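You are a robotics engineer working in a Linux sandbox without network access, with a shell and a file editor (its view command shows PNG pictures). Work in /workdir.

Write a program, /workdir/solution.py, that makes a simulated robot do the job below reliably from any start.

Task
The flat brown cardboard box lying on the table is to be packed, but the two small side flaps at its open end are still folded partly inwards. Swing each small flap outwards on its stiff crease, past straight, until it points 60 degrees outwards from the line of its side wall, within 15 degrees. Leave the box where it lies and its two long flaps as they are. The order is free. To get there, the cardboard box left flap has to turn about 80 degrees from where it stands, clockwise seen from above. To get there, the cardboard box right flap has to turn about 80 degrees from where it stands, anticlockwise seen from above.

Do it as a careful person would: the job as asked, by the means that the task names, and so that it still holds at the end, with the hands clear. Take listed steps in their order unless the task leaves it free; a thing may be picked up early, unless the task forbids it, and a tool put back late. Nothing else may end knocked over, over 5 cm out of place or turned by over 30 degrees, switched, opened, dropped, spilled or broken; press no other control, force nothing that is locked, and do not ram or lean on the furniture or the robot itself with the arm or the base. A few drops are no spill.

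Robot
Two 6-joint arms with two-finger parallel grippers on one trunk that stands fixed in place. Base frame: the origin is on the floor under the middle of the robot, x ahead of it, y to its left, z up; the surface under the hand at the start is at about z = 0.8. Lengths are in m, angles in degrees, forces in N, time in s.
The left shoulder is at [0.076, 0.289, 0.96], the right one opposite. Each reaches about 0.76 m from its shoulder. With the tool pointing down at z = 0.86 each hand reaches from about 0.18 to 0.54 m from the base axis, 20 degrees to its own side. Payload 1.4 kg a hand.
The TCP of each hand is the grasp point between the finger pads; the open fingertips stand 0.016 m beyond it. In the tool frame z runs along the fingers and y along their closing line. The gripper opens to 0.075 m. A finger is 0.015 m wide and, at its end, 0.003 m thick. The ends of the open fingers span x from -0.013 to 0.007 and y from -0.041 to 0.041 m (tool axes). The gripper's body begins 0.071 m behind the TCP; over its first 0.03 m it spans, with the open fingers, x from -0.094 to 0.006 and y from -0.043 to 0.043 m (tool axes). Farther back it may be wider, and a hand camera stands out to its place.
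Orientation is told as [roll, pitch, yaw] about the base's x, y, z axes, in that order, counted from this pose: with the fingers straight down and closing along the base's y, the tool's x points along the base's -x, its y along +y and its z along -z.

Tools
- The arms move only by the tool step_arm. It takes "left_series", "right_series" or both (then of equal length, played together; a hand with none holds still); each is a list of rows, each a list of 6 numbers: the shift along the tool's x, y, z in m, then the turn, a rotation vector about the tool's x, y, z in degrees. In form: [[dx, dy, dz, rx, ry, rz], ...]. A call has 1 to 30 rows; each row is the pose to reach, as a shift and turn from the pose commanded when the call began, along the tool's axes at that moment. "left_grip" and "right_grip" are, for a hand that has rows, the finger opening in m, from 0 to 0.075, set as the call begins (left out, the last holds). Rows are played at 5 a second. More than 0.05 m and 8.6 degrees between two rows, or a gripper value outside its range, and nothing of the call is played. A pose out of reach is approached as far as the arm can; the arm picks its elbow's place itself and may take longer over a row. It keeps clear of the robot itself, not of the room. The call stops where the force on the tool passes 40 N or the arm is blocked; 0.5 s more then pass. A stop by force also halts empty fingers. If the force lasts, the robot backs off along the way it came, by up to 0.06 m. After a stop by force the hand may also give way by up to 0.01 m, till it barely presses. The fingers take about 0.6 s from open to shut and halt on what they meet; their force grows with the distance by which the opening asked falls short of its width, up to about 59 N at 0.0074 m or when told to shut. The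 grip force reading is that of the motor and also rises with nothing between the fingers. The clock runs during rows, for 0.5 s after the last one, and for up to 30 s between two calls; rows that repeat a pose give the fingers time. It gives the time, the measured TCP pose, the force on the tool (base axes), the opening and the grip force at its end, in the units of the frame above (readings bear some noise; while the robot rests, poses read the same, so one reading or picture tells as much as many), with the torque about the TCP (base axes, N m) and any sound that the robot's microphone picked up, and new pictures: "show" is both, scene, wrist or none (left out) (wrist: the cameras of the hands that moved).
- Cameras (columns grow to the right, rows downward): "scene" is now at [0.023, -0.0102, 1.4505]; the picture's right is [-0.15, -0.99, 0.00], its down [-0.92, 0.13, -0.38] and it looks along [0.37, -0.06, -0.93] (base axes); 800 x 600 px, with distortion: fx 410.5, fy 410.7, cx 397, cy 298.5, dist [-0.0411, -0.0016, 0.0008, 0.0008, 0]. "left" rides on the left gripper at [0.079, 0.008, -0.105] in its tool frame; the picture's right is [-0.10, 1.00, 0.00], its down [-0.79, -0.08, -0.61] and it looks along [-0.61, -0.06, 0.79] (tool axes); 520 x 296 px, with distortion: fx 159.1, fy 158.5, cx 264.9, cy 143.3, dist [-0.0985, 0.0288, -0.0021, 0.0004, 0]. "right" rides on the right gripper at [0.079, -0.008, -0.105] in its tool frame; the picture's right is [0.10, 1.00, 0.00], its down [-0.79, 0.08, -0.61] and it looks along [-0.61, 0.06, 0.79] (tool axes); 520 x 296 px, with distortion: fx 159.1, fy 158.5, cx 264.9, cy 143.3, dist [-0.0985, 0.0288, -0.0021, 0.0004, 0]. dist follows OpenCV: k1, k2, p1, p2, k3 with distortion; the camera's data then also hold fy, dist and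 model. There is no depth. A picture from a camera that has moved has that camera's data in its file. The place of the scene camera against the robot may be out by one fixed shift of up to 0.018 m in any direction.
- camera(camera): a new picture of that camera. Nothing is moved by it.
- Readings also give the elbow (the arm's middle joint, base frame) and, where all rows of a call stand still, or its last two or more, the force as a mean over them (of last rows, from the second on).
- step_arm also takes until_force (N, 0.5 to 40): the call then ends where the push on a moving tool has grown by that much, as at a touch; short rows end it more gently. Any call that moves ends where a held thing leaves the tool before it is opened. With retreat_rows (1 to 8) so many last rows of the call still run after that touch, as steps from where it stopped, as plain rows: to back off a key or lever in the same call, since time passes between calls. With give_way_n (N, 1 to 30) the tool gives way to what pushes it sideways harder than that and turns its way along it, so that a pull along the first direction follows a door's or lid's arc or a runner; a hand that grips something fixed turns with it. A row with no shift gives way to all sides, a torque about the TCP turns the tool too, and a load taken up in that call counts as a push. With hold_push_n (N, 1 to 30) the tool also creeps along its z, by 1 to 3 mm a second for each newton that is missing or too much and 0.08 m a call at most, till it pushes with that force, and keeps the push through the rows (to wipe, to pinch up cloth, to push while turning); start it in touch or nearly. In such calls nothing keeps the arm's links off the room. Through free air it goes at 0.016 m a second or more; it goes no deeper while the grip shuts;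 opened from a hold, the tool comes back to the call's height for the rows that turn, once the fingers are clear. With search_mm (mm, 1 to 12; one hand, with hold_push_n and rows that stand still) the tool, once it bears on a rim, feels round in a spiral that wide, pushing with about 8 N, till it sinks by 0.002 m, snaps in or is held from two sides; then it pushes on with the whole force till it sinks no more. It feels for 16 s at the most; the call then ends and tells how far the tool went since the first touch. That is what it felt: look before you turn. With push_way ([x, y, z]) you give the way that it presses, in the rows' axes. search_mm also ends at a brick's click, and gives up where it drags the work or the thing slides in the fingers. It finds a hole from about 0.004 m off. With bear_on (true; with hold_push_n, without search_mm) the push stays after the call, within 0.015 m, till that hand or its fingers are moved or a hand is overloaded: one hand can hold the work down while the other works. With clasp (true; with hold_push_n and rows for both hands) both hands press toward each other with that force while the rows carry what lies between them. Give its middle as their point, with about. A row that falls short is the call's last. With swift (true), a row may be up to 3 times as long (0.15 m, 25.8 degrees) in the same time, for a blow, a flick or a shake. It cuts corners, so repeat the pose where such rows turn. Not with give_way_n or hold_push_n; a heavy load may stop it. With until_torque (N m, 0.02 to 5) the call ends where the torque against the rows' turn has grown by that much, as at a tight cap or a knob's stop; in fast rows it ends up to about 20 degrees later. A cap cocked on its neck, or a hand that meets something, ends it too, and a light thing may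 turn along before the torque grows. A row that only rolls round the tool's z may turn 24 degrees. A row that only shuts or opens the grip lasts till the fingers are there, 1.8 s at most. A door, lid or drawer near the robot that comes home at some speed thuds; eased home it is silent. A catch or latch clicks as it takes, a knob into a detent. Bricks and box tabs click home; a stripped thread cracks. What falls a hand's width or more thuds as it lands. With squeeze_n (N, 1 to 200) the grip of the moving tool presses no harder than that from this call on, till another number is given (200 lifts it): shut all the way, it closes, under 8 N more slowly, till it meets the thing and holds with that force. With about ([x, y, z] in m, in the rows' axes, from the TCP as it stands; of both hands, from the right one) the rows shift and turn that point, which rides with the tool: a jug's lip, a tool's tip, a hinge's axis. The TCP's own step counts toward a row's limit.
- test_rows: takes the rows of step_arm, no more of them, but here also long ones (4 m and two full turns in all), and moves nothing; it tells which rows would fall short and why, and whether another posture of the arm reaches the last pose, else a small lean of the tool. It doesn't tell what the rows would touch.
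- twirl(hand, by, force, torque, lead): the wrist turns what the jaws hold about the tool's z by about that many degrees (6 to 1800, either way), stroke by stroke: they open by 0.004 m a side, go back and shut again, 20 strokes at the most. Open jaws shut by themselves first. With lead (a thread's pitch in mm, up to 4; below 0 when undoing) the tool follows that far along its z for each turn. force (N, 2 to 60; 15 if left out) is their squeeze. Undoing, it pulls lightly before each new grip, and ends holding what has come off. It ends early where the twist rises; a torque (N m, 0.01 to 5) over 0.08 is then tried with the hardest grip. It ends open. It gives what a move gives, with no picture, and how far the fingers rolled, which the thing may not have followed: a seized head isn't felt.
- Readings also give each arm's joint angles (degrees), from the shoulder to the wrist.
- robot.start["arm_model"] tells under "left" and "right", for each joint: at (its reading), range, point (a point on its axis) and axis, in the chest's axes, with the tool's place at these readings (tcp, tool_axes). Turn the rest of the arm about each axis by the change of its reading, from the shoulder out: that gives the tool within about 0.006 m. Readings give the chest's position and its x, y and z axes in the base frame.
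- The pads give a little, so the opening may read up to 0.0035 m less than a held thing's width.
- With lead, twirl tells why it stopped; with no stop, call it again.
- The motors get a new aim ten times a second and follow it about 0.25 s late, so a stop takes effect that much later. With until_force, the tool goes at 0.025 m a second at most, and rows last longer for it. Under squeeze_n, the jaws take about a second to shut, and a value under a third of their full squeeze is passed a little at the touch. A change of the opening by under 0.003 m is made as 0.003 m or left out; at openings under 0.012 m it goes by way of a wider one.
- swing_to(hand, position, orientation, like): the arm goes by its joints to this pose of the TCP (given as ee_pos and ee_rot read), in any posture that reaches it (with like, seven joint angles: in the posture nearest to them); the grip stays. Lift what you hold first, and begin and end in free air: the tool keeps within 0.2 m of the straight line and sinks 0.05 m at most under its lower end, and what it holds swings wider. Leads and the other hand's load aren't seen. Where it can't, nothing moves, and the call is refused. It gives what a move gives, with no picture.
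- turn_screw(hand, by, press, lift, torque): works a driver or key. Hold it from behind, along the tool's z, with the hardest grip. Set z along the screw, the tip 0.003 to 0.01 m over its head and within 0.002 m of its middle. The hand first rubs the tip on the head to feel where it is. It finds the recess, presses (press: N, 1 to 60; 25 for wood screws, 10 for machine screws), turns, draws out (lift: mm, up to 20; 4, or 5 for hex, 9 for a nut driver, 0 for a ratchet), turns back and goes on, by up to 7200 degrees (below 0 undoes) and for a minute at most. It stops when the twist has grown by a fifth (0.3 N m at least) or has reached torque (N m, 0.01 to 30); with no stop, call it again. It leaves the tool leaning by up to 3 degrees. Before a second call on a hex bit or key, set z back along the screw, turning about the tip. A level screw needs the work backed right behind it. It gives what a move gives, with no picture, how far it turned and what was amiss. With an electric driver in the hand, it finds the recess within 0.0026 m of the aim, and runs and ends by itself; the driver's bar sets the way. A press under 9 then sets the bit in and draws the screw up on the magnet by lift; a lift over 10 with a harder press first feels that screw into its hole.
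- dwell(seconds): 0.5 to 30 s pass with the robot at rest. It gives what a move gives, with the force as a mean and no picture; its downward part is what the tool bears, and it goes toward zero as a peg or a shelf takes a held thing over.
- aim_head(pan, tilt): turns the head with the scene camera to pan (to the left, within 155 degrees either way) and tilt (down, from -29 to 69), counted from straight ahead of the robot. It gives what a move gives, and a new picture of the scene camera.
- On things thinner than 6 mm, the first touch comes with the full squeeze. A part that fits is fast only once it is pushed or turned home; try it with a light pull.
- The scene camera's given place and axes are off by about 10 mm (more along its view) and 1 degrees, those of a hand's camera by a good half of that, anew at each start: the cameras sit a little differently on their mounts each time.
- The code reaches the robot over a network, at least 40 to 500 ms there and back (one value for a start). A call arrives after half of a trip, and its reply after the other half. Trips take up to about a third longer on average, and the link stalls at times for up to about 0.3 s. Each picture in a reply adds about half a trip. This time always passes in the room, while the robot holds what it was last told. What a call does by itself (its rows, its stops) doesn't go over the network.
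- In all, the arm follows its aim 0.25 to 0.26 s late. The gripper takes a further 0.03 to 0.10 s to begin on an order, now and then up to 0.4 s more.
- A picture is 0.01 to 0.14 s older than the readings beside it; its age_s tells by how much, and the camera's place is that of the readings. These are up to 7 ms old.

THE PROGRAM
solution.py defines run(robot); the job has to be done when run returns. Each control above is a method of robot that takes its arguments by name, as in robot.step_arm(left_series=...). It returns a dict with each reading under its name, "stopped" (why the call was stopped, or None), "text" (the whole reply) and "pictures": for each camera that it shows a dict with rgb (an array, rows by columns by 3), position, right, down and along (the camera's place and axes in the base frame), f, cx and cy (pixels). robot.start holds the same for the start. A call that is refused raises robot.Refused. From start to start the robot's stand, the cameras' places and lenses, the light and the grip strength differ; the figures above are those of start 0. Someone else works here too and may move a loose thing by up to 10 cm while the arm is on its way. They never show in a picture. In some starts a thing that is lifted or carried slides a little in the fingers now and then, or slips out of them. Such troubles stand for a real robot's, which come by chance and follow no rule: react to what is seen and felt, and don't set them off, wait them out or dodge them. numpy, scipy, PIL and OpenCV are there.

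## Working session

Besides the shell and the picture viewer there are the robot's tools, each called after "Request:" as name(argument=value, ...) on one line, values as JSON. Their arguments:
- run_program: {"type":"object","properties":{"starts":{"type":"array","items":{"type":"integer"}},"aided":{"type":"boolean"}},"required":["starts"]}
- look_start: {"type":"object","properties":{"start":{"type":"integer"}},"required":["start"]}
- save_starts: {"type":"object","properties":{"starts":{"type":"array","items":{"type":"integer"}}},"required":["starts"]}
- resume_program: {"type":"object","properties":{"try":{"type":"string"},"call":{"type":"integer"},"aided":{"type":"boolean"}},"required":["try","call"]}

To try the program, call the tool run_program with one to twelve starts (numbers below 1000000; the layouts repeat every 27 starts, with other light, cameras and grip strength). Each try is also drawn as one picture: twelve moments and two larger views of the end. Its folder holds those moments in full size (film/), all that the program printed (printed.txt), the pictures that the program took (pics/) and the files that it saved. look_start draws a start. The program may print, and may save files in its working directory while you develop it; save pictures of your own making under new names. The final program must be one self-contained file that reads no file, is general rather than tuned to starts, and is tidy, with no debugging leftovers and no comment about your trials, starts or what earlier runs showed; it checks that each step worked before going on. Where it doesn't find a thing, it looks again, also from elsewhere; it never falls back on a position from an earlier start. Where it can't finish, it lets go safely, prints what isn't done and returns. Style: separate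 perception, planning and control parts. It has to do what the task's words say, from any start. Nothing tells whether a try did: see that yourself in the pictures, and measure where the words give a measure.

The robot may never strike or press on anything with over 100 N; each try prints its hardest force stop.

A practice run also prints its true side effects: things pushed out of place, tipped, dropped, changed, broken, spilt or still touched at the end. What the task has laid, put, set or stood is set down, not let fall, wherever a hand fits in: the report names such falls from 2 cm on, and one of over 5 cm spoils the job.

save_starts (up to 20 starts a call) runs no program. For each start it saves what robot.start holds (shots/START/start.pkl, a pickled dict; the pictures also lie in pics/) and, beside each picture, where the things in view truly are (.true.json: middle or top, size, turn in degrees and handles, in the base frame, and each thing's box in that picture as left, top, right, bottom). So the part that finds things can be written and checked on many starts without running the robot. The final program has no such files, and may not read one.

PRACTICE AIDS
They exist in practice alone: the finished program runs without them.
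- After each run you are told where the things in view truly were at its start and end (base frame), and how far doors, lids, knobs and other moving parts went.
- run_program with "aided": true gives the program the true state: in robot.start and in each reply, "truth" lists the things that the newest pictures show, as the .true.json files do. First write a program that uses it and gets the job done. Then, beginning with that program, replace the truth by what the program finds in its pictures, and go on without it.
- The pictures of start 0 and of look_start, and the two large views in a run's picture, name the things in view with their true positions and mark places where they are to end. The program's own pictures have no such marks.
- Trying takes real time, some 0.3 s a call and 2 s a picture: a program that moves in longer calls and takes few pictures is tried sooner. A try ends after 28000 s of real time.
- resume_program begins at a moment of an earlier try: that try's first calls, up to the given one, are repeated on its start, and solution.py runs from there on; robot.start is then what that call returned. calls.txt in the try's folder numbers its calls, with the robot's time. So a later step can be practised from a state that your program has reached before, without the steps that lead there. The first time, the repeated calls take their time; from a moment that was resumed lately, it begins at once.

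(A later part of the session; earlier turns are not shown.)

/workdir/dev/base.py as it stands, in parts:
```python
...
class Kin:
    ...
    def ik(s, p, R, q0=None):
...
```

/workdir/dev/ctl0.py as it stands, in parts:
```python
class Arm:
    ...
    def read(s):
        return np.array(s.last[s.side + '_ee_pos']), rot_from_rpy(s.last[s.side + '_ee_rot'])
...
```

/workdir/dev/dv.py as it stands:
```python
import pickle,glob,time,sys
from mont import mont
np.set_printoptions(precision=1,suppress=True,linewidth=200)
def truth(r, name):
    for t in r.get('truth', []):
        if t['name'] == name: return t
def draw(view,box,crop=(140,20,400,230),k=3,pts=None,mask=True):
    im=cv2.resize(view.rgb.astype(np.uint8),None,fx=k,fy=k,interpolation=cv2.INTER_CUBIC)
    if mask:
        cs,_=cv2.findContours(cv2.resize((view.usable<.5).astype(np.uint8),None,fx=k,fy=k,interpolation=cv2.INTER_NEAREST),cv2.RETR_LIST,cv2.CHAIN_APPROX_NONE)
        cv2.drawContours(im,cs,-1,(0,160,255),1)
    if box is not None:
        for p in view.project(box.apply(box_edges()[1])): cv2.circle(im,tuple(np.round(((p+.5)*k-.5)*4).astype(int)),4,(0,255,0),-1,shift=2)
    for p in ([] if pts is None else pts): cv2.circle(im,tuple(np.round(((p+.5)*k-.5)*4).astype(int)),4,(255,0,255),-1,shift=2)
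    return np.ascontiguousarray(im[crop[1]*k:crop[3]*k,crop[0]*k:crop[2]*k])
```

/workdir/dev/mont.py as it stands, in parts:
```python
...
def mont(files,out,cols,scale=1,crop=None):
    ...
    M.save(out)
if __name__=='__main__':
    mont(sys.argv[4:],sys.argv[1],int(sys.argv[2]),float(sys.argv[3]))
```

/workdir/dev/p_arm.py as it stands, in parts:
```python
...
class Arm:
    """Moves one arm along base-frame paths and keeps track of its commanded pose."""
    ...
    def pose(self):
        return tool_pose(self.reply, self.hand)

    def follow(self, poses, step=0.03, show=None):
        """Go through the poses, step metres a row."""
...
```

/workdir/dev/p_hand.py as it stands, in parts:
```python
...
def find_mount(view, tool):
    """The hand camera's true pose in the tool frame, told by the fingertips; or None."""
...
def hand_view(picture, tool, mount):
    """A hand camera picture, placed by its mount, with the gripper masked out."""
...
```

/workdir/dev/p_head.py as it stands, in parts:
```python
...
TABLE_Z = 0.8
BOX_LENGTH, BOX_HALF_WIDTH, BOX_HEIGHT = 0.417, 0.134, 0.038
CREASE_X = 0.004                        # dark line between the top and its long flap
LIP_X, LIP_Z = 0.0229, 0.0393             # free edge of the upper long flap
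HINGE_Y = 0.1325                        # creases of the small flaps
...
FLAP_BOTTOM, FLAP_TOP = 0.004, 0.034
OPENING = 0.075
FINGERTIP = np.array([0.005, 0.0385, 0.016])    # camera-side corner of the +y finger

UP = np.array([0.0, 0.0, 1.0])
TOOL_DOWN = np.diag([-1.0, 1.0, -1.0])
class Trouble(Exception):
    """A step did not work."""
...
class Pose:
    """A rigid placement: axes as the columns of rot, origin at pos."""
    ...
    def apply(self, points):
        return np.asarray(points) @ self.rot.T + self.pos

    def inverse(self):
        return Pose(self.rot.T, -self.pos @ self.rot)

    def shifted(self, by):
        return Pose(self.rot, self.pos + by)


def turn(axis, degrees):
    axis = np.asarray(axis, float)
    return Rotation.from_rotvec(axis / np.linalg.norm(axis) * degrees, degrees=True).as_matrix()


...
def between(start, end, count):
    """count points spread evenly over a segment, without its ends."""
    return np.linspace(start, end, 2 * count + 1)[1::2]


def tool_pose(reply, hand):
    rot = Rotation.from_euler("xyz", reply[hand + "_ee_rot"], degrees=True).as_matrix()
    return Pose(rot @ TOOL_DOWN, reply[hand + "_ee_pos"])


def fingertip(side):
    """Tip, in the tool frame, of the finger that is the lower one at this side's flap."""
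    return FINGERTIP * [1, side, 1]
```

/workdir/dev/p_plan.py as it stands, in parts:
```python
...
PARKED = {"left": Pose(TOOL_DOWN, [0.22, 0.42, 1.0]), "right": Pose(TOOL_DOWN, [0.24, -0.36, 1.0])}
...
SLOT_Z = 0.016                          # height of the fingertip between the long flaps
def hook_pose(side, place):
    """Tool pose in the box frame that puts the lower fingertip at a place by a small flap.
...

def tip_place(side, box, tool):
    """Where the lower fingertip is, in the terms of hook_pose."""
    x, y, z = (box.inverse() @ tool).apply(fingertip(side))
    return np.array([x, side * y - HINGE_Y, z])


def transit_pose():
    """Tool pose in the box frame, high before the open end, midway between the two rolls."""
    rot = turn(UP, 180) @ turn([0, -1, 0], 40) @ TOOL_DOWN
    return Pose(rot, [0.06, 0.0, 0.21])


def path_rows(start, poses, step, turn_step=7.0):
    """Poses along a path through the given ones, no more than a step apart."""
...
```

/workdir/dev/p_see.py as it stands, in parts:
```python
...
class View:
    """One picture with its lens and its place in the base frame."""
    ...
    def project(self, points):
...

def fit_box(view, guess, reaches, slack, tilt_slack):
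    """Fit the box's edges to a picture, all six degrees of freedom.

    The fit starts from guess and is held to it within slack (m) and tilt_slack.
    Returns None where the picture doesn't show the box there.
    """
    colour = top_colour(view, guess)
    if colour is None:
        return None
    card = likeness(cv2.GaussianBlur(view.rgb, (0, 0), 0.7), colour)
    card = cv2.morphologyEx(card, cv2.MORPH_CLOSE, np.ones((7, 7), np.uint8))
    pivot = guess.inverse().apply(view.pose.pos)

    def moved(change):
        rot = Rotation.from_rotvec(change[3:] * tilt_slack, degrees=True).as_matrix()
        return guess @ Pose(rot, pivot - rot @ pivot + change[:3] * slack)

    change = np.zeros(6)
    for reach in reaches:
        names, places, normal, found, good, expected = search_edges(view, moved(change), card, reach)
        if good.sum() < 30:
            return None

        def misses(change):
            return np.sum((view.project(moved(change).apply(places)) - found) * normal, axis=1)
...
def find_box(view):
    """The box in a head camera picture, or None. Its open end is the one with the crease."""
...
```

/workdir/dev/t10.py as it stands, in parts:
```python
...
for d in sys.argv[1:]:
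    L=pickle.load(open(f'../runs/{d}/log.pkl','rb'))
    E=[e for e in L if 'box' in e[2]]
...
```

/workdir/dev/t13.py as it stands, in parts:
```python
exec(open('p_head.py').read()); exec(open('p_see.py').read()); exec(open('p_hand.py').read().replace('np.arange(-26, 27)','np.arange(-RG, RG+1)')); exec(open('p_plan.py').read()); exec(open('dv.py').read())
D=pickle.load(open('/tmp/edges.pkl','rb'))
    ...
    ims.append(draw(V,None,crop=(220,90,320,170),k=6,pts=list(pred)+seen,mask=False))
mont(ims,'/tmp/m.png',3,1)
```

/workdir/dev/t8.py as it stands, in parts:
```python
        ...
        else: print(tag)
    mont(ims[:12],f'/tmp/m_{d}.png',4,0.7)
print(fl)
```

```bash
cd /workdir/dev; sed -i 's/\[0.005, 0.0385, 0.016\]/[0.005, 0.0393, 0.016]/' p_head.py
python - <<'EOF'
s=open('p_see.py').read()
s=s.replace('''def fit_box(view, guess, reaches, slack, tilt_slack):
    """Fit the box's edges to a picture, all six degrees of freedom.

    The fit starts from guess and is held to it within slack (m) and tilt_slack.
    Returns None where the picture doesn't show the box there.
    """''','''def fit_box(view, guess, reaches, slack, tilt_slack, keep_range=False):
    """Fit the box's edges to a picture; None where the picture doesn't show the box there.

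    The fit starts from guess and is held to it within slack (m) and tilt_slack. keep_range
    leaves the distance to the lip as guessed, since a low camera can hardly judge it.
    """''')
s=s.replace('''    pivot = guess.inverse().apply(view.pose.pos)

    def moved(change):
        rot = Rotation.from_rotvec(change[3:] * tilt_slack, degrees=True).as_matrix()
        return guess @ Pose(rot, pivot - rot @ pivot + change[:3] * slack)
''','''    eye = guess.inverse().apply(view.pose.pos)
    sight = np.array([LIP_X - eye[0], 0, LIP_Z - eye[2]])
    freedom = slack * (np.eye(3) - keep_range * np.outer(sight, sight) / (sight @ sight))

    def moved(change):
        rot = Rotation.from_rotvec(change[3:] * tilt_slack, degrees=True).as_matrix()
        return guess @ Pose(rot, eye - rot @ eye + freedom @ change[:3])
''')
open('p_see.py','w').write(s)
s=open('p_plan.py').read()
s=s.replace('''def tip_place(side, box, tool):
    """Where the lower fingertip is, in the terms of hook_pose."""
    x, y, z = (box.inverse() @ tool).apply(fingertip(side))''','''def tip_place(side, hand):
    """Where the lower fingertip is, in the terms of hook_pose, for a tool pose in the box frame."""
    x, y, z = hand.apply(fingertip(side))''')
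s=s.replace('''def transit_pose():
    """Tool pose in the box frame, high before the open end, midway between the two rolls."""
    rot = turn(UP, 180) @ turn([0, -1, 0], 40) @ TOOL_DOWN
    return Pose(rot, [0.06, 0.0, 0.21])''','''def overview_pose(back=0.0):
    """Tool pose in the box frame, over the open end and midway between the two rolls."""
    return Pose(turn(UP, 180) @ turn([0, -1, 0], 22) @ TOOL_DOWN, [back, 0.0, 0.14])''')
open('p_plan.py','w').write(s)
EOF
cat > p_guide.py <<'EOF'
class Guide:
    """Steers the right hand in the box frame by what its camera sees."""

    def __init__(self, robot, arm):
        self.robot, self.arm = robot, arm
        self.box = None                             # level pose of the box, as the arm reckons
        self.skew = Pose(np.eye(3), np.zeros(3))    # how the hand is turned against its reading
        self.mount = None

    @property
    def hand(self):
        """The tool's pose in the box frame."""
        return self.box.inverse() @ self.arm.pose @ self.skew

    def reading_for(self, hand):
        return self.box @ hand @ self.skew.inverse()

    def picture(self):
        self.arm.reply = self.robot.camera(camera="right")
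        return self.arm.reply["pictures"]["right"]

    def go(self, hands, step=0.03):
        self.arm.follow([self.reading_for(hand) for hand in hands], step)

    def creep(self, side, place, stride=0.006, step=0.004):
        """Bring the lower fingertip to a place stride by stride, making up for the arm's lag."""
        start = tip_place(side, self.hand)
        count = int(np.ceil(np.linalg.norm(place - start) / stride))
        for index, goal in enumerate([*np.linspace(start, place, count + 1)[1:], place, place]):
            if index >= count and np.abs(tip_place(side, self.hand) - place).max() < 0.0012:
                return
            lag = self.arm.command.apply(fingertip(side)) - self.arm.pose.apply(fingertip(side))
            goal = self.reading_for(hook_pose(side, goal)).shifted(np.clip(lag, -0.011, 0.011))
            self.arm.follow([goal], step)

    def adopt(self, view, fit):
        """Take over what a fit says about the hand's pose in the box frame."""
        tool = view.pose @ self.mount.inverse()
        seen = fit.box.inverse() @ tool
        self.box = Pose(self.box.rot, tool.pos - self.box.rot @ seen.pos)
        self.skew = Pose(self.arm.pose.rot.T @ self.box.rot @ seen.rot, np.zeros(3))

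    def view(self):
        picture = self.picture()
        return hand_view(picture, self.arm.pose @ self.skew, self.mount)


EOF
cat > e6.py <<'EOF'
import pickle
LOG=[]
def keep(tag, r, **kw):
    LOG.append((tag, r, kw)); return r
def run(robot):
    try: run2(robot)
    except Trouble as e: print('TROUBLE', e)
    finally: pickle.dump(LOG, open('log.pkl', 'wb'))
def run2(robot):
    L, R = Arm(robot, 'left'), Arm(robot, 'right')
    G = Guide(robot, R)
    keep('start', robot.start)
    rng = np.random.default_rng(int(abs(robot.start['left_ee_pos'][0]) * 1e4))
    L.follow([PARKED['left']]); R.follow([PARKED['right']])
    r = keep('head', robot.aim_head(pan=5, tilt=55))
    b = find_box(View(r['pictures']['scene']))
    G.box = Pose(turn(UP, np.degrees(np.arctan2(b.rot[1, 0], b.rot[0, 0]))), [*b.pos[:2], TABLE_Z])
    P = lambda p: (p.rot, p.pos)
    def look(s, tag, reaches=(8, 4, 2), slack=.006, tilt=1.5, keep_range=True):
        V = G.view(); before = P(G.hand)
        fit = fit_box(V, G.box, reaches, slack, tilt, keep_range)
        if fit is None or fit.share < .5:
            keep((s, tag), R.reply); raise Trouble('lost %s %s' % (tag, fit))
        G.adopt(V, fit)
        keep((s, tag), R.reply, box=P(G.box), skew=P(G.skew), cmd=P(R.command), mount=P(G.mount), before=before, hand=P(G.hand), share=fit.share)
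        return tip_place(s or 1, G.hand)
    A = np.array
    for s in (-1, 1):
        G.go([overview_pose()])
        if G.mount is None:
            pic = G.picture()
            G.mount = find_mount(View(pic), R.pose)
            if G.mount is None: keep('nomount', R.reply); raise Trouble('no mount')
        look(0, 'O', (36, 20, 10, 5, 3, 2), .02, 4, False)
        G.go([hook_pose(s, p) for p in [(0.0, -.06, .12), (-.02, -.055, .08)]])
        look(s, 'S1', (24, 12, 6, 3, 2), .02, 4, False)
        for k in range(2):
            G.go([hook_pose(s, (.045, -.02, .08))], .02); look(s, 'A', keep_range=False)
            G.creep(s, A([.045, -.02, .028]), .02, .01); look(s, 'V2')
            G.creep(s, A([.032, -.02, .02])); look(s, 'V3')
            G.creep(s, A([.009, -.018, SLOT_Z])); look(s, 'V4')
            G.creep(s, A([.009, -.011, SLOT_Z]))
            if k == 0:
                path = [(.009, rng.uniform(.003, .012), SLOT_Z)]
            else:
                path = [(.009, .006, SLOT_Z), (.007, .012, SLOT_Z), (.005, .015, SLOT_Z)]
            for p in path: G.creep(s, A(p), .004, .002)
            p = look(s, 'C')
            G.creep(s, A([p[0] + .008, p[1] - .008, SLOT_Z + .003])); G.creep(s, A([.045, p[1] - .016, .032]), .01, .005)
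            G.go([hook_pose(s, (.048, -.045, .04))], .01); look(s, 'I1')
            G.go([hook_pose(s, p) for p in [(.048, -.045, .08), (-.04, -.045, .075)]], .02); look(s, 'I2', keep_range=False)
        G.go([hook_pose(s, (0, -.06, .12))])
    G.go([overview_pose()]); look(0, 'O', (24, 12, 6, 3, 2), .02, 4, False)
    R.follow([PARKED['right']], show='scene'); keep('end', R.reply)
EOF
cat > t7.py <<'EOF'
for f in ('p_head','p_plan'): exec(open(f+'.py').read())
exec(open('base.py').read())
np.set_printoptions(precision=3,suppress=True,linewidth=200)
s=pickle.load(open('../shots/0/start.pkl','rb')); K=Kin(s,'right')
print(K.rng.tolist())
for sh in ((0,0),(.071,.071),(.14,.14),(.14,0),(-.07,-.07),(-.07,.07),(0,.14)):
  box=Pose(turn(UP,225),[.4195+sh[0],-.0195+sh[1],.8])
  q=None; Q=[]; E=[]
  H=[(0,-.06,.12),(-.04,-.045,.075),(.045,-.02,.08),(.045,-.02,.028),(.005,.016,.016),(0,-.06,.12)]
  P=[PARKED['right'],box@overview_pose()]+[box@hook_pose(-1,p) for p in H]+[box@overview_pose()]+[box@hook_pose(1,p) for p in H]+[box@overview_pose()]
  for p in path_rows(P[0],P[1:],.08,25):
    q,e=K.ik(p.pos,p.rot,q); Q.append(q); E.append(e)
  Q=np.array(Q); print(sh,Q.min(0).round(),Q.max(0).round(),np.abs(np.diff(Q,axis=0)).max().round(),round(max(E),4),(np.array(E)>1e-3).sum())
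EOF
python t7.py; cat p_head.py p_see.py p_hand.py p_plan.py p_arm.py p_guide.py e6.py > ../solution.py
```

```text
[[-148.0, 173.0], [-88.0, 118.0], [2.0, 175.0], [-88.0, 88.0], [2.0, 178.0], [-118.0, 118.0]]
(0, 0) [   2.   -6.   75.  -38.   64. -100.] [ 45.  31. 143.  74. 105.  90.] 27.0 0.0 0
(0.071, 0.071) [ -0.  -5.  14. -26.  66. -98.] [ 45.  66. 117.  76. 105.  90.] 39.0 0.0114 5
(0.14, 0.14) [  0.  -4.  14. -11.  67. -97.] [ 45.  72. 105.  85. 105.  90.] 45.0 0.0683 17
(0.14, 0) [  -1.   -2.   10.  -23.   58. -104.] [ 32.  69. 110.  75.  97.  82.] 51.0 0.0223 7
(-0.07, -0.07) [   2.  -15.  104.  -46.   60. -104.] [ 45.  17. 165.  73. 104.  90.] 27.0 0.0 0
(-0.07, 0.07) [  2. -10.  75. -38.  74. -91.] [ 61.  30. 143.  76. 115.  99.] 26.0 0.0 0
(0, 0.14) [  2.  -8.  14. -27.  74. -91.] [ 58.  65. 118.  77. 113.  97.] 39.0 0.0098 3
```

```bash
cd /workdir/dev; cat > t14.py <<'EOF'
for f in ('p_head','p_plan'): exec(open(f+'.py').read())
exec(open('base.py').read())
np.set_printoptions(precision=3,suppress=True,linewidth=200)
s=pickle.load(open('../shots/0/start.pkl','rb')); K=Kin(s,'right')
def ov(pitch,back,z): return Pose(turn(UP, 180) @ turn([0, -1, 0], pitch) @ TOOL_DOWN, [back, 0.0, z])
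for sh in ((.071,.071),(.14,.14),(.17,.07),(.07,.17)):
  box=Pose(turn(UP,225),[.4195+sh[0],-.0195+sh[1],.8])
  H=[(0,-.06,.12),(-.04,-.045,.075),(.045,-.02,.08),(.045,-.02,.028),(.005,.016,.016)]
  P=[ov(22,0,.14),ov(30,0.0,.14),ov(35,0.02,.14),ov(35,.0,.12),ov(40,.04,.14)]+[hook_pose(s_,p) for s_ in(-1,1) for p in H]
  R=[K.ik((box@p).pos,(box@p).rot) for p in P]
  print(sh,[(int(q[2]),int(e*1e3)) for q,e in R])
EOF
python t14.py
```

```text
(0.071, 0.071) [(13, 11), (42, 0), (67, 0), (61, 0), (83, 0), (95, 0), (86, 0), (114, 0), (116, 0), (106, 0), (97, 0), (88, 0), (113, 0), (116, 0), (102, 0)]
(0.14, 0.14) [(13, 68), (13, 46), (13, 21), (13, 29), (30, 0), (54, 0), (31, 0), (82, 0), (85, 0), (70, 0), (58, 0), (35, 0), (81, 0), (84, 0), (65, 0)]
(0.17, 0.07) [(13, 58), (13, 36), (13, 12), (13, 19), (45, 0), (60, 0), (45, 0), (88, 0), (91, 0), (79, 0), (68, 0), (50, 0), (86, 0), (89, 0), (69, 0)]
(0.07, 0.17) [(13, 50), (13, 28), (13, 3), (13, 10), (55, 0), (72, 0), (58, 0), (93, 0), (96, 0), (80, 0), (71, 0), (57, 0), (93, 0), (96, 0), (82, 0)]
```

```bash
cd /workdir/dev; python - <<'EOF'
s=open('p_plan.py').read()
s=s.replace("def overview_pose(back=0.0):","def overview_pose():").replace("turn([0, -1, 0], 22) @ TOOL_DOWN, [back, 0.0, 0.14])","turn([0, -1, 0], 36) @ TOOL_DOWN, [0.035, 0.0, 0.115])")
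open('p_plan.py','w').write(s)
s=open('e6.py').read()
s=s.replace("""            pic = G.picture()
""","""            G.mount = (lambda v: R.pose.inverse() @ v.pose)(View(G.picture()))
            look(0, 'O0', (36, 20, 10, 5, 3, 2), .02, 4, False)
            G.go([overview_pose()])
            pic = G.picture()
""").replace("look(0, 'O', (36, 20, 10, 5, 3, 2)","look(0, 'O', (24, 12, 6, 3, 2)")
open('e6.py','w').write(s)
EOF
python t7.py | tail -7; cat p_head.py p_see.py p_hand.py p_plan.py p_arm.py p_guide.py e6.py > ../solution.py
```

```text
(0, 0) [  -0.  -10.  107.  -38.   65. -100.] [ 45.  29. 143.  71. 102.  90.] 26.0 0.0 0
(0.071, 0.071) [  0.  -7.  76. -26.  67. -98.] [ 45.  43. 117.  72. 102.  90.] 25.0 0.0 0
(0.14, 0.14) [  1.  -6.  14. -11.  68. -97.] [ 45.  72. 108.  73. 103.  90.] 43.0 0.0089 9
(0.14, 0) [  -2.   -5.   65.  -23.   58. -104.] [ 32.  49. 110.  72.  93.  82.] 26.0 0.0 0
(-0.07, -0.07) [  -1.  -15.  116.  -46.   61. -104.] [ 45.  17. 165.  70. 101.  90.] 26.0 0.0 0
(-0.07, 0.07) [  0. -13. 108. -38.  77. -91.] [ 61.  29. 143.  73. 114.  99.] 25.0 0.0 0
(0, 0.14) [  1. -10.  78. -27.  77. -91.] [ 58.  43. 118.  74. 112.  97.] 25.0 0.0 0
```

Request:
run_program(starts=[1,2,3], aided=true)

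```text
start 1: the program crashed; ended at 15 s after 5 calls; force stops 0; side effects: none; picture: runs/008_start1/film.png
truly, at the start (base frame, m): cardboard box left flap middle [0.393, 0.137, 0.819], turned to -20.0 degrees (shut -90.0, open 60.0); cardboard box back flap middle [0.481, 0.042, 0.837], turned to 4.0 degrees (shut -90.0, open 60.0); cardboard box front flap middle [0.481, 0.042, 0.802], turned to -0.9 degrees (shut -90.0, open 60.0); tumbler middle [0.541, -0.208, 0.846], turned -135.0 degrees; cardboard box middle [0.637, 0.199, 0.819], turned -45.0 degrees; cereal bowl middle [0.679, -0.141, 0.834], turned -135.0 degrees; kitchen timer dial middle [0.629, -0.304, 0.848], turned to 0.0 degrees (shut 0.0, open 355.0); kitchen timer middle [0.629, -0.304, 0.817], turned -135.0 degrees
truly, at the end (base frame, m): cardboard box left flap middle [0.393, 0.137, 0.819], turned to -20.0 degrees (shut -90.0, open 60.0); cardboard box right flap middle [0.575, -0.046, 0.819], turned to -20.0 degrees (shut -90.0, open 60.0); cardboard box back flap middle [0.481, 0.042, 0.837], turned to 4.0 degrees (shut -90.0, open 60.0); cardboard box front flap middle [0.481, 0.042, 0.802], turned to -0.9 degrees (shut -90.0, open 60.0); tumbler middle [0.541, -0.208, 0.846], turned -135.0 degrees; cereal bowl middle [0.679, -0.141, 0.834], turned -135.0 degrees; cardboard box middle [0.637, 0.199, 0.819], turned -45.0 degrees; kitchen timer dial middle [0.629, -0.304, 0.848], turned to 0.0 degrees (shut 0.0, open 355.0); kitchen timer middle [0.629, -0.304, 0.817], turned -135.0 degrees; trivet middle [0.866, 0.039, 0.809], turned -135.0 degrees; lid middle [0.799, -0.304, 0.859], turned -45.0 degrees
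truly, parts that move: cardboard box left flap turns from -90 (shut) to 60 (open) degrees: -20 at the start, -20 to -20 on the way, -20 at the end; cardboard box back flap turns from -90 (shut) to 60 (open) degrees: 4 at the start, 4 to 4 on the way, 4 at the end; cardboard box front flap turns from -90 (shut) to 60 (open) degrees: -0.9 at the start, -0.9 to -0.9 on the way, -0.9 at the end; kitchen timer dial turns from 0 (shut) to 355 (open) degrees: 0 at the start, 0 to 0 on the way, 0 at the end; cardboard box right flap turns from -90 (shut) to 60 (open) degrees: -20 at the start, -20 to -20 on the way, -20 at the end
Traceback (most recent call last):
  File "solution.py", line 479, in run
    try: run2(robot)
         ~~~~^^^^^^^
  File "solution.py", line 504, in run2
    G.mount = (lambda v: R.pose.inverse() @ v.pose)(View(G.picture()))
              ~~~~~~~~~~~~~~~~~~~~~~~~~~~~~~~~~~~~~^^^^^^^^^^^^^^^^^^^
  File "solution.py", line 504, in <lambda>
    G.mount = (lambda v: R.pose.inverse() @ v.pose)(View(G.picture()))
                         ^^^^^^
  File "solution.py", line 407, in pose
    return tool_pose(self.reply, self.hand)
  File "solution.py", line 76, in tool_pose
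    rot = Rotation.from_euler("xyz", reply[hand + "_ee_rot"], degrees=True).as_matrix()
                                     ~~~~~^^^^^^^^^^^^^^^^^^
KeyError: 'right_ee_rot'

start 2: the program crashed; ended at 13 s after 5 calls; force stops 0; side effects: none; picture: runs/008_start2/film.png
truly, at the start (base frame, m): cardboard box left flap middle [0.357, 0.102, 0.819], turned to -20.0 degrees (shut -90.0, open 60.0); cardboard box back flap middle [0.445, 0.007, 0.837], turned to 4.0 degrees (shut -90.0, open 60.0); cardboard box front flap middle [0.445, 0.007, 0.802], turned to -0.9 degrees (shut -90.0, open 60.0); tumbler middle [0.506, -0.244, 0.846], turned -135.0 degrees; cardboard box middle [0.602, 0.164, 0.819], turned -45.0 degrees; cereal bowl middle [0.644, -0.177, 0.834], turned -135.0 degrees; kitchen timer dial middle [0.594, -0.339, 0.848], turned to 0.0 degrees (shut 0.0, open 355.0); kitchen timer middle [0.594, -0.339, 0.817], turned -135.0 degrees
truly, at the end (base frame, m): cardboard box left flap middle [0.357, 0.102, 0.819], turned to -20.0 degrees (shut -90.0, open 60.0); cardboard box right flap middle [0.54, -0.081, 0.819], turned to -20.0 degrees (shut -90.0, open 60.0); cardboard box back flap middle [0.445, 0.007, 0.837], turned to 4.0 degrees (shut -90.0, open 60.0); cardboard box front flap middle [0.445, 0.007, 0.802], turned to -0.9 degrees (shut -90.0, open 60.0); tumbler middle [0.506, -0.244, 0.846], turned -135.0 degrees; cardboard box middle [0.602, 0.164, 0.819], turned -45.0 degrees; cereal bowl middle [0.644, -0.177, 0.834], turned -135.0 degrees; kitchen timer dial middle [0.594, -0.339, 0.848], turned to 0.0 degrees (shut 0.0, open 355.0); kitchen timer middle [0.594, -0.339, 0.817], turned -135.0 degrees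; trivet middle [0.831, 0.004, 0.809], turned -135.0 degrees
truly, parts that move: cardboard box left flap turns from -90 (shut) to 60 (open) degrees: -20 at the start, -20 to -20 on the way, -20 at the end; cardboard box back flap turns from -90 (shut) to 60 (open) degrees: 4 at the start, 4 to 4 on the way, 4 at the end; cardboard box front flap turns from -90 (shut) to 60 (open) degrees: -0.9 at the start, -0.9 to -0.9 on the way, -0.9 at the end; kitchen timer dial turns from 0 (shut) to 355 (open) degrees: 0 at the start, 0 to 0 on the way, 0 at the end; cardboard box right flap turns from -90 (shut) to 60 (open) degrees: -20 at the start, -20 to -20 on the way, -20 at the end
Traceback (most recent call last):
  File "solution.py", line 479, in run
    try: run2(robot)
         ~~~~^^^^^^^
  File "solution.py", line 504, in run2
    G.mount = (lambda v: R.pose.inverse() @ v.pose)(View(G.picture()))
              ~~~~~~~~~~~~~~~~~~~~~~~~~~~~~~~~~~~~~^^^^^^^^^^^^^^^^^^^
  File "solution.py", line 504, in <lambda>
    G.mount = (lambda v: R.pose.inverse() @ v.pose)(View(G.picture()))
                         ^^^^^^
  File "solution.py", line 407, in pose
    return tool_pose(self.reply, self.hand)
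  File "solution.py", line 76, in tool_pose
    rot = Rotation.from_euler("xyz", reply[hand + "_ee_rot"], degrees=True).as_matrix()
                                     ~~~~~^^^^^^^^^^^^^^^^^^
KeyError: 'right_ee_rot'

start 3: the program crashed; ended at 12 s after 5 calls; force stops 0; side effects: none; picture: runs/008_start3/film.png
truly, at the start (base frame, m): cardboard box left flap middle [0.322, 0.066, 0.819], turned to -20.0 degrees (shut -90.0, open 60.0); cardboard box back flap middle [0.41, -0.028, 0.837], turned to 4.0 degrees (shut -90.0, open 60.0); cardboard box front flap middle [0.41, -0.028, 0.802], turned to -0.9 degrees (shut -90.0, open 60.0); tumbler middle [0.47, -0.279, 0.846], turned -135.0 degrees; cereal bowl middle [0.608, -0.212, 0.834], turned -135.0 degrees; cardboard box middle [0.567, 0.128, 0.819], turned -45.0 degrees; kitchen timer dial middle [0.559, -0.375, 0.848], turned to 0.0 degrees (shut 0.0, open 355.0); kitchen timer middle [0.559, -0.375, 0.817], turned -135.0 degrees
truly, at the end (base frame, m): cardboard box left flap middle [0.322, 0.066, 0.819], turned to -20.0 degrees (shut -90.0, open 60.0); cardboard box right flap middle [0.505, -0.116, 0.819], turned to -20.0 degrees (shut -90.0, open 60.0); cardboard box back flap middle [0.41, -0.028, 0.837], turned to 4.0 degrees (shut -90.0, open 60.0); cardboard box front flap middle [0.41, -0.028, 0.802], turned to -0.9 degrees (shut -90.0, open 60.0); cardboard box middle [0.567, 0.128, 0.819], turned -45.0 degrees; tumbler middle [0.47, -0.279, 0.846], turned -135.0 degrees; cereal bowl middle [0.608, -0.212, 0.834], turned -135.0 degrees; kitchen timer dial middle [0.559, -0.375, 0.848], turned to 0.0 degrees (shut 0.0, open 355.0); trivet middle [0.796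, -0.032, 0.809], turned -135.0 degrees
truly, parts that move: cardboard box left flap turns from -90 (shut) to 60 (open) degrees: -20 at the start, -20 to -20 on the way, -20 at the end; cardboard box back flap turns from -90 (shut) to 60 (open) degrees: 4 at the start, 4 to 4 on the way, 4 at the end; cardboard box front flap turns from -90 (shut) to 60 (open) degrees: -0.9 at the start, -0.9 to -0.9 on the way, -0.9 at the end; kitchen timer dial turns from 0 (shut) to 355 (open) degrees: 0 at the start, 0 to 0 on the way, 0 at the end; cardboard box right flap turns from -90 (shut) to 60 (open) degrees: -20 at the start, -20 to -20 on the way, -20 at the end
Traceback (most recent call last):
  File "solution.py", line 479, in run
    try: run2(robot)
         ~~~~^^^^^^^
  File "solution.py", line 504, in run2
    G.mount = (lambda v: R.pose.inverse() @ v.pose)(View(G.picture()))
              ~~~~~~~~~~~~~~~~~~~~~~~~~~~~~~~~~~~~~^^^^^^^^^^^^^^^^^^^
  File "solution.py", line 504, in <lambda>
    G.mount = (lambda v: R.pose.inverse() @ v.pose)(View(G.picture()))
                         ^^^^^^
  File "solution.py", line 407, in pose
    return tool_pose(self.reply, self.hand)
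  File "solution.py", line 76, in tool_pose
    rot = Rotation.from_euler("xyz", reply[hand + "_ee_rot"], degrees=True).as_matrix()
                                     ~~~~~^^^^^^^^^^^^^^^^^^
KeyError: 'right_ee_rot'
```

```bash
cd /workdir/dev; python - <<'EOF'
s=open('p_guide.py').read()
s=s.replace('''        self.arm.reply = self.robot.camera(camera="right")
''','''        self.arm.follow([self.arm.command], show="wrist")
''')
open('p_guide.py','w').write(s)
EOF
cat p_head.py p_see.py p_hand.py p_plan.py p_arm.py p_guide.py e6.py > ../solution.py
cat > t15.py <<'EOF'
exec(open('p_head.py').read()); exec(open('p_see.py').read()); exec(open('p_hand.py').read()); exec(open('p_plan.py').read()); exec(open('dv.py').read())
def true_box(r):
    b=truth(r,'cardboard box back flap')
    if b is None: return None
    ax=np.array(b['axis']); R=turn(UP,np.degrees(np.arctan2(ax[1],ax[0]))+90)
    return Pose(R,np.r_[b['pivot'][:2],.8]-R@[.005,0,0])
I=lambda v:' '.join('%4.0f'%x for x in v)
if __name__=='__main__':
  for d in sys.argv[2:]:
    L=pickle.load(open(f'../runs/{d}/log.pkl','rb')); print(d); ims=[]; tb0=None
    for tag,r,kw in L:
        if 'box' not in kw: continue
        fl={t['name'].split()[2]:t['now'] for t in r.get('truth',[]) if 'flap' in t['name']}
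        s=tag[0] or 1; T=tool_pose(r,'right'); tb=true_box(r); tb0=tb0 or tb
        est=tip_place(s,Pose(*kw['hand'])); 
        if sys.argv[1]=='all' or tag[1] in sys.argv[1].split(','):
            print('%2d %-2s'%tag,'est',I(est*1e3),'| inn',I((est-tip_place(s,Pose(*kw['before'])))*1e3),'| off',I((est-tip_place(s,tb.inverse()@T))*1e3) if tb else '','| box',I((tb0.inverse()@tb).pos[:2]*1e3) if tb else '','| %.2f'%kw['share'],fl.get('left' if s<0 else 'right'),fl.get('back'),fl.get('front'))
        V=hand_view(r['pictures']['right'],T@Pose(*kw['skew']),Pose(*kw['mount']))
        im=draw(V,Pose(*kw['box']),crop=(60,0,460,260),k=2,mask=False); cv2.putText(im,str(tag),(5,20),0,.7,(255,255,0),2); ims.append(im)
    mont(ims[:12],f'/tmp/m_{d}.png',4,0.55)
EOF
```

```text
(no output)
```

Request:
run_program(starts=[1], aided=true)

```text
start 1: the program ran to its end; ended at 219 s after 185 calls; force stops 0; side effects: none; picture: runs/009_start1/film.png
truly, at the start (base frame, m): cardboard box left flap middle [0.393, 0.137, 0.819], turned to -20.0 degrees (shut -90.0, open 60.0); cardboard box back flap middle [0.481, 0.042, 0.837], turned to 4.0 degrees (shut -90.0, open 60.0); cardboard box front flap middle [0.481, 0.042, 0.802], turned to -0.9 degrees (shut -90.0, open 60.0); tumbler middle [0.541, -0.208, 0.846], turned -135.0 degrees; cardboard box middle [0.637, 0.199, 0.819], turned -45.0 degrees; cereal bowl middle [0.679, -0.141, 0.834], turned -135.0 degrees; kitchen timer dial middle [0.629, -0.304, 0.848], turned to 0.0 degrees (shut 0.0, open 355.0); kitchen timer middle [0.629, -0.304, 0.817], turned -135.0 degrees
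truly, at the end (base frame, m): cardboard box left flap middle [0.392, 0.154, 0.819], turned to 60.0 degrees (shut -90.0, open 60.0); tumbler middle [0.541, -0.208, 0.846], turned -135.0 degrees; kitchen timer dial middle [0.629, -0.304, 0.848], turned to 0.0 degrees (shut 0.0, open 355.0); kitchen timer middle [0.629, -0.304, 0.817], turned -135.0 degrees
truly, parts that move: cardboard box left flap turns from -90 (shut) to 60 (open) degrees: -20 at the start, -20 to 60 on the way, 60 at the end; cardboard box back flap turns from -90 (shut) to 60 (open) degrees: 4 at the start, 3.3 to 4 on the way, 3.3 at the end; cardboard box front flap turns from -90 (shut) to 60 (open) degrees: -0.9 at the start, -0.9 to 1.8 on the way, 1.8 at the end; kitchen timer dial turns from 0 (shut) to 355 (open) degrees: 0 at the start, 0 to 0 on the way, 0 at the end; cardboard box right flap turns from -90 (shut) to 60 (open) degrees: -20 at the start, -20 to 60 on the way, 60 at the end; cutlery drawer slides from 0 (shut) to 330 (open) mm: 0 at the start, 0 to 0 on the way, 0 at the end
```

```bash
cd /workdir/dev; python t15.py all 009_start1
```

```text
009_start1
 0 O0 est   45 -145  105 | inn   10   24    3 | off    7    2    3 | box    0    0 | 0.98 -20.0 4.0 -0.9
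 0 O  est   32 -172  101 | inn    1   -2   -1 | off    8    0    2 | box    0    0 | 0.99 -20.0 4.0 -0.9
-1 S1 est  -11  -57   87 | inn    6   -1    5 | off   11   -2    5 | box    0    0 | 0.94 -20.0 4.0 -0.9
-1 A  est   46  -20   72 | inn    0    0   -2 | off   11   -2    3 | box    0    0 | 0.94 -20.0 4.0 -0.9
-1 V2 est   46  -19   26 | inn    0    1   -0 | off   11   -0    2 | box    0    0 | 0.99 -20.0 4.0 -0.9
-1 V3 est   31  -20   19 | inn    0   -0   -0 | off   11   -1    2 | box    0    0 | 0.97 -20.0 4.0 -0.9
-1 V4 est    9  -18   15 | inn    0   -2   -0 | off   12   -2    2 | box    0    0 | 0.77 -20.0 4.0 -0.9
-1 C  est   11    2   12 | inn    1   -5   -2 | off   11   -2    0 | box    0   -6 | 0.72 36.3 3.8 -0.7
-1 I1 est   44  -42   37 | inn   -2    3    1 | off   10    1    2 | box    0   -6 | 0.96 36.3 3.8 -0.7
-1 I2 est  -38  -50   85 | inn    1   -3    3 | off   11   -3    5 | box    0   -6 | 0.89 36.3 3.8 -0.7
-1 A  est   47  -21   72 | inn    1    0   -2 | off   12   -1    3 | box    0   -6 | 0.94 36.3 3.8 -0.7
-1 V2 est   46  -20   28 | inn    0   -1   -0 | off   12   -2    3 | box    0   -6 | 0.99 36.3 3.8 -0.7
-1 V3 est   32  -20   20 | inn    1    1   -0 | off   13   -1    3 | box    0   -6 | 0.98 36.3 3.8 -0.7
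-1 V4 est    9  -19   17 | inn   -0   -0   -0 | off   12   -2    3 | box    0   -6 | 0.73 36.3 3.8 -0.7
-1 C  est    3    9   17 | inn   -1   -7    1 | off    3   -1    4 | box   -5  -13 | 0.73 60.0 3.6 -0.5
-1 I1 est   49  -43   32 | inn    2    1   -4 | off    7    1   -1 | box   -5  -13 | 0.96 60.0 3.6 1.3
-1 I2 est  -37  -49   86 | inn    3   -1    5 | off   10   -3    4 | box   -5  -13 | 0.87 60.0 3.6 1.3
 0 O  est   26 -170   92 | inn   -5    1   -2 | off    8    2    1 | box   -5  -13 | 0.99 -20.0 3.6 1.3
 1 S1 est  -24  -63   80 | inn   -7   -6    1 | off    4   -1    1 | box   -5  -13 | 0.94 None 3.6 1.3
 1 A  est   44  -19   73 | inn   -2    2   -1 | off    3   -1    0 | box   -5  -13 | 0.93 -20.0 3.6 1.3
 1 V2 est   45  -19   27 | inn   -0    1   -0 | off    3   -0    0 | box   -5  -13 | 0.99 -20.0 3.6 1.3
 1 V3 est   31  -17   21 | inn    0    2   -0 | off    4    2   -0 | box   -5  -13 | 0.99 -20.0 3.6 1.3
 1 V4 est   10  -19   14 | inn    0   -0   -0 | off    4    3   -0 | box   -5  -13 | 0.87 -20.0 3.6 1.3
 1 C  est    9   -1   15 | inn   -0   -9   -0 | off    3   -1   -1 | box   -4   -8 | 0.87 21.4 3.5 1.4
 1 I1 est   48  -40   34 | inn    1    3   -1 | off    4    2   -2 | box   -4   -8 | 0.96 21.8 3.5 1.4
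 1 I2 est  -39  -45   84 | inn    1   -1    3 | off    4    2    1 | box   -4   -8 | 0.97 21.8 3.5 1.4
 1 A  est   46  -24   71 | inn   -0   -2   -1 | off    4   -1   -0 | box   -4   -8 | 0.94 21.8 3.5 1.4
 1 V2 est   45  -19   27 | inn   -0    1    0 | off    4   -1    0 | box   -4   -8 | 0.99 21.8 3.5 1.4
 1 V3 est   34  -18   17 | inn    0    2   -0 | off    4    2   -0 | box   -4   -8 | 0.99 21.8 3.5 1.4
 1 V4 est   10  -17   17 | inn    1    0   -0 | off    5    3   -1 | box   -4   -8 | 0.85 21.8 3.5 1.4
 1 C  est    7    5   14 | inn    1  -10   -1 | off    2   -2   -2 | box   -7   -3 | 0.83 60.0 3.3 1.6
 1 I1 est   48  -41   32 | inn    0    3   -1 | off    3    2   -2 | box   -6   -2 | 0.98 60.0 3.3 1.8
 1 I2 est  -38  -44   85 | inn    2    0    4 | off    4    3    1 | box   -6   -2 | 0.98 60.0 3.3 1.8
 0 O  est   32 -174  103 | inn    4   -2    1 | off    8   -0    2 | box   -6   -2 | 0.99 60.0 3.3 1.8
```

```bash
cd /workdir/dev; cat > t16.py <<'EOF'
exec(open('t15.py').read().split("if __name__")[0])
def flap_pts(s,a,L=.018):
    d=np.array([np.cos(np.radians(a)),s*np.sin(np.radians(a)),0]); h=np.array([0,s*HINGE_Y,0])
    return np.concatenate([between(h+[0,0,FLAP_TOP],h+d*L+[0,0,FLAP_TOP],5),between(h+d*L+[0,0,FLAP_TOP],h+d*L+[0,0,FLAP_BOTTOM],7),between(h+[0,0,FLAP_BOTTOM],h+d*L+[0,0,FLAP_BOTTOM],5)])
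def crop(V,box,s,a,k=6,w=36,mark=True):
    c=V.project(box.apply([.006,s*.137,.02])).round().astype(int)
    V.rgb=np.pad(V.rgb,((0,60),(0,60),(0,0)))
    x,y=max(c[0]-w,0),max(c[1]-w,0)
    return draw(V,None,crop=(x,y,x+2*w,y+2*w),k=k,mask=False,pts=V.project(box.apply(flap_pts(s,a))) if mark else None)
if __name__=='__main__':
  ims=[]
  for d in sys.argv[2:]:
    L=pickle.load(open(f'../runs/{d}/log.pkl','rb'))
    for tag,r,kw in L:
        if 'box' not in kw or tag[1] not in sys.argv[1].split(','): continue
        s=tag[0]; t=truth(r,'cardboard box %s flap'%('left' if s<0 else 'right'))
        if t is None: continue
        V=hand_view(r['pictures']['right'],tool_pose(r,'right')@Pose(*kw['skew']),Pose(*kw['mount']))
        im=crop(V,Pose(*kw['box']),s,t['now'],k=5); cv2.putText(im,'%s %.0f'%(tag[1],t['now']),(5,20),0,.7,(255,255,0),2); ims.append(im)
  mont(ims,'/tmp/m.png',4,1)
EOF
python t16.py A,V2,I1,I2 009_start1
```

```text
(no output)
```

View /tmp/m.png

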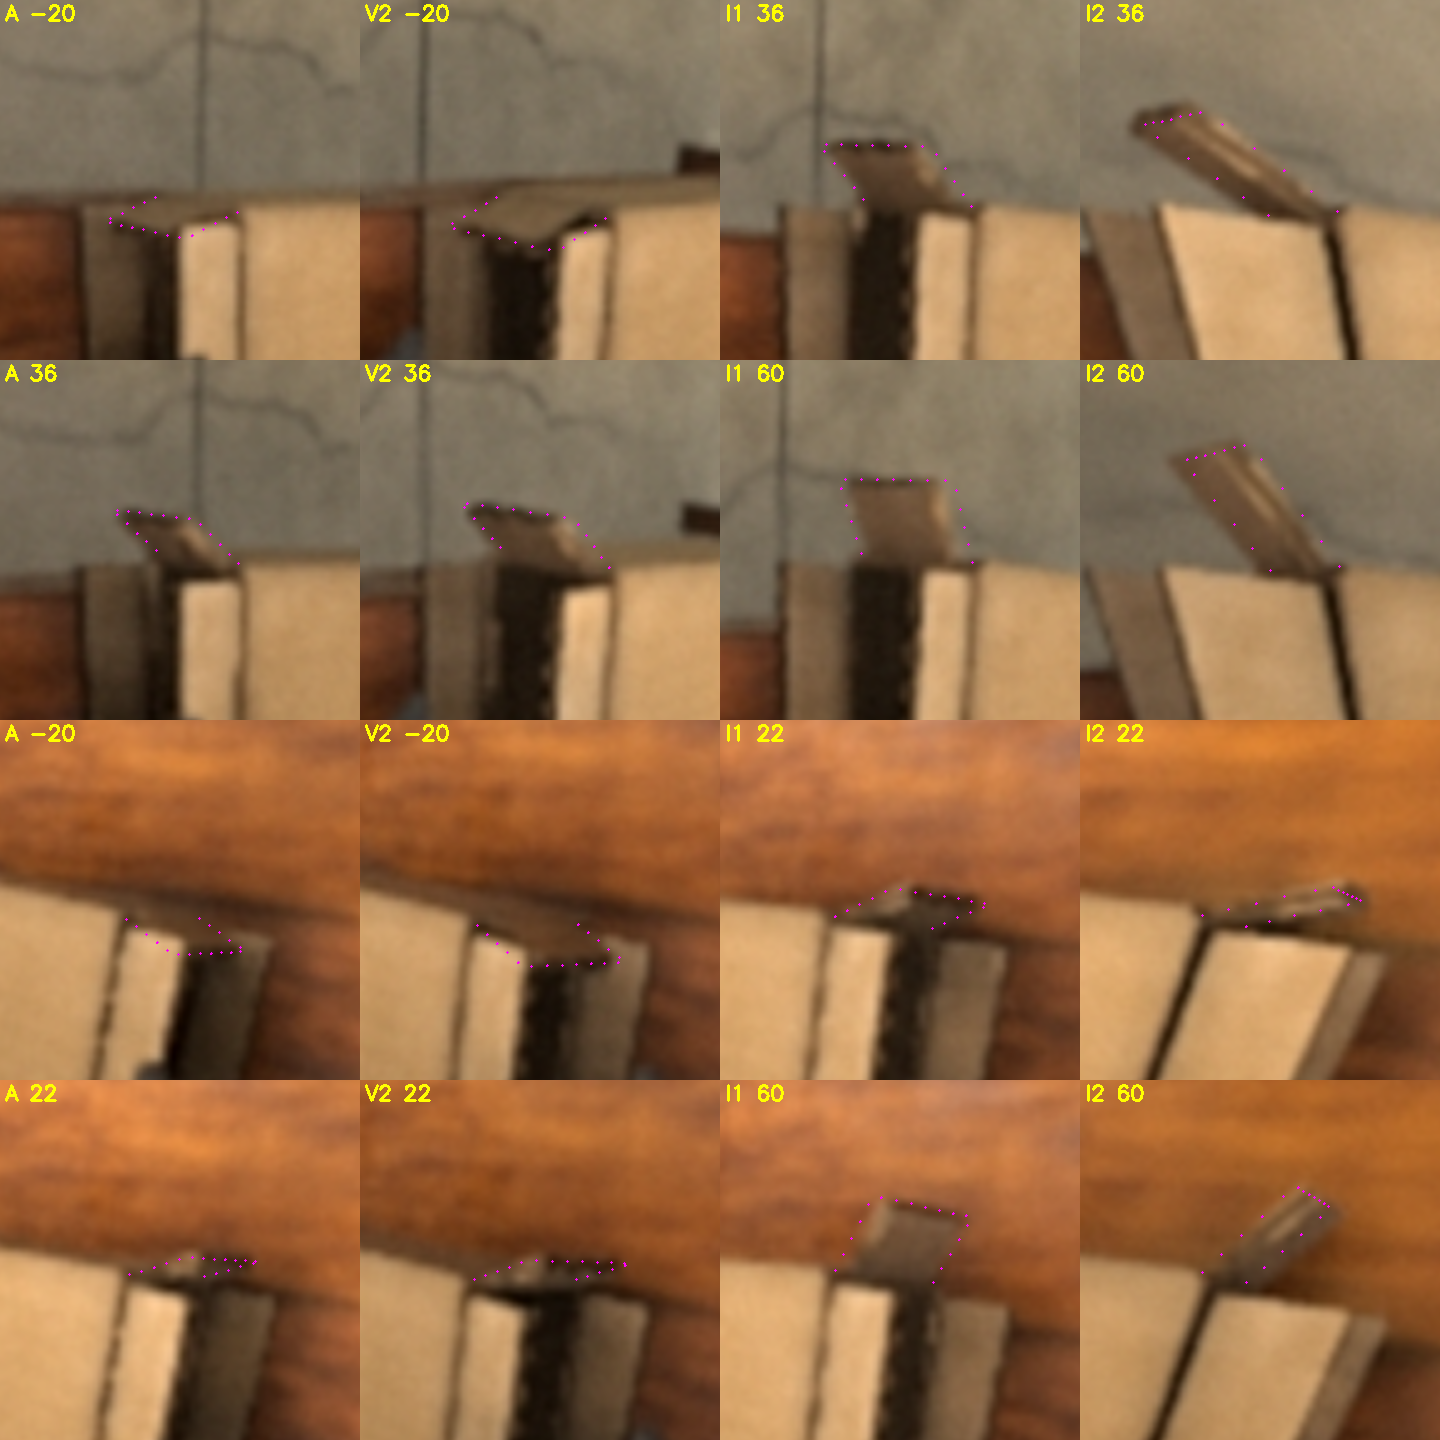

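```bash
cd /workdir/dev; sed -i 's/^CREASE_X = 0.004 /CREASE_X = 0.0025/; s/^LIP_X, LIP_Z = 0.0229, 0.0393 /LIP_X, LIP_Z = 0.0214, 0.0393 /; s/= 0.417, 0.134, 0.038/= 0.4185, 0.134, 0.038/' p_head.py; sed -n 19,27p p_head.py
python - <<'EOF'
s=open('e6.py').read()
a=s.index("            G.creep(s, A([.009, -.018, SLOT_Z]))"); b=s.index("            G.creep(s, A([p[0] + .008")
s=s[:a]+'''            lever = rng.uniform(.0105, .0135)
            def arc(a):
                a = np.radians(a)
                return A([lever * np.cos(a) + .0035 * np.sin(a), lever * np.sin(a) - .0035 * np.cos(a), SLOT_Z])
            G.creep(s, A([.010, -.016, SLOT_Z])); look(s, 'V4')
            for a in ([-20, 5, rng.uniform(20, 60)] if k == 0 else [10, 30, 50, 68]):
                G.creep(s, arc(a), .004, .002); p = look(s, 'C')
'''+s[b:]
s=s.replace("    L, R = Arm(","""    step = robot.step_arm
    class Rob:
        start = robot.start
        def step_arm(self, **kw):
            r = step(**kw); LOG.append((('step', ''), {k: v for k, v in r.items() if k not in ('pictures', 'text')}, dict(hand0=(lambda h: (h.rot, h.pos))(G.box.inverse() @ tool_pose(r, 'right') @ G.skew)) if G.box else {})); return r
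    head = robot; robot = Rob(); robot.aim_head = head.aim_head
    L, R = Arm(""")
open('e7.py','w').write(s)
EOF
cat p_head.py p_see.py p_hand.py p_plan.py p_arm.py p_guide.py e7.py > ../solution.py
```

```text
TABLE_Z = 0.8
BOX_LENGTH, BOX_HALF_WIDTH, BOX_HEIGHT = 0.4185, 0.134, 0.038
CREASE_X = 0.0025                       # dark line between the top and its long flap
LIP_X, LIP_Z = 0.0214, 0.0393             # free edge of the upper long flap
HINGE_Y = 0.1325                        # creases of the small flaps
FLAP_LENGTH, FLAP_THICKNESS = 0.018, 0.003
FLAP_BOTTOM, FLAP_TOP = 0.004, 0.034

OPENING = 0.075
```

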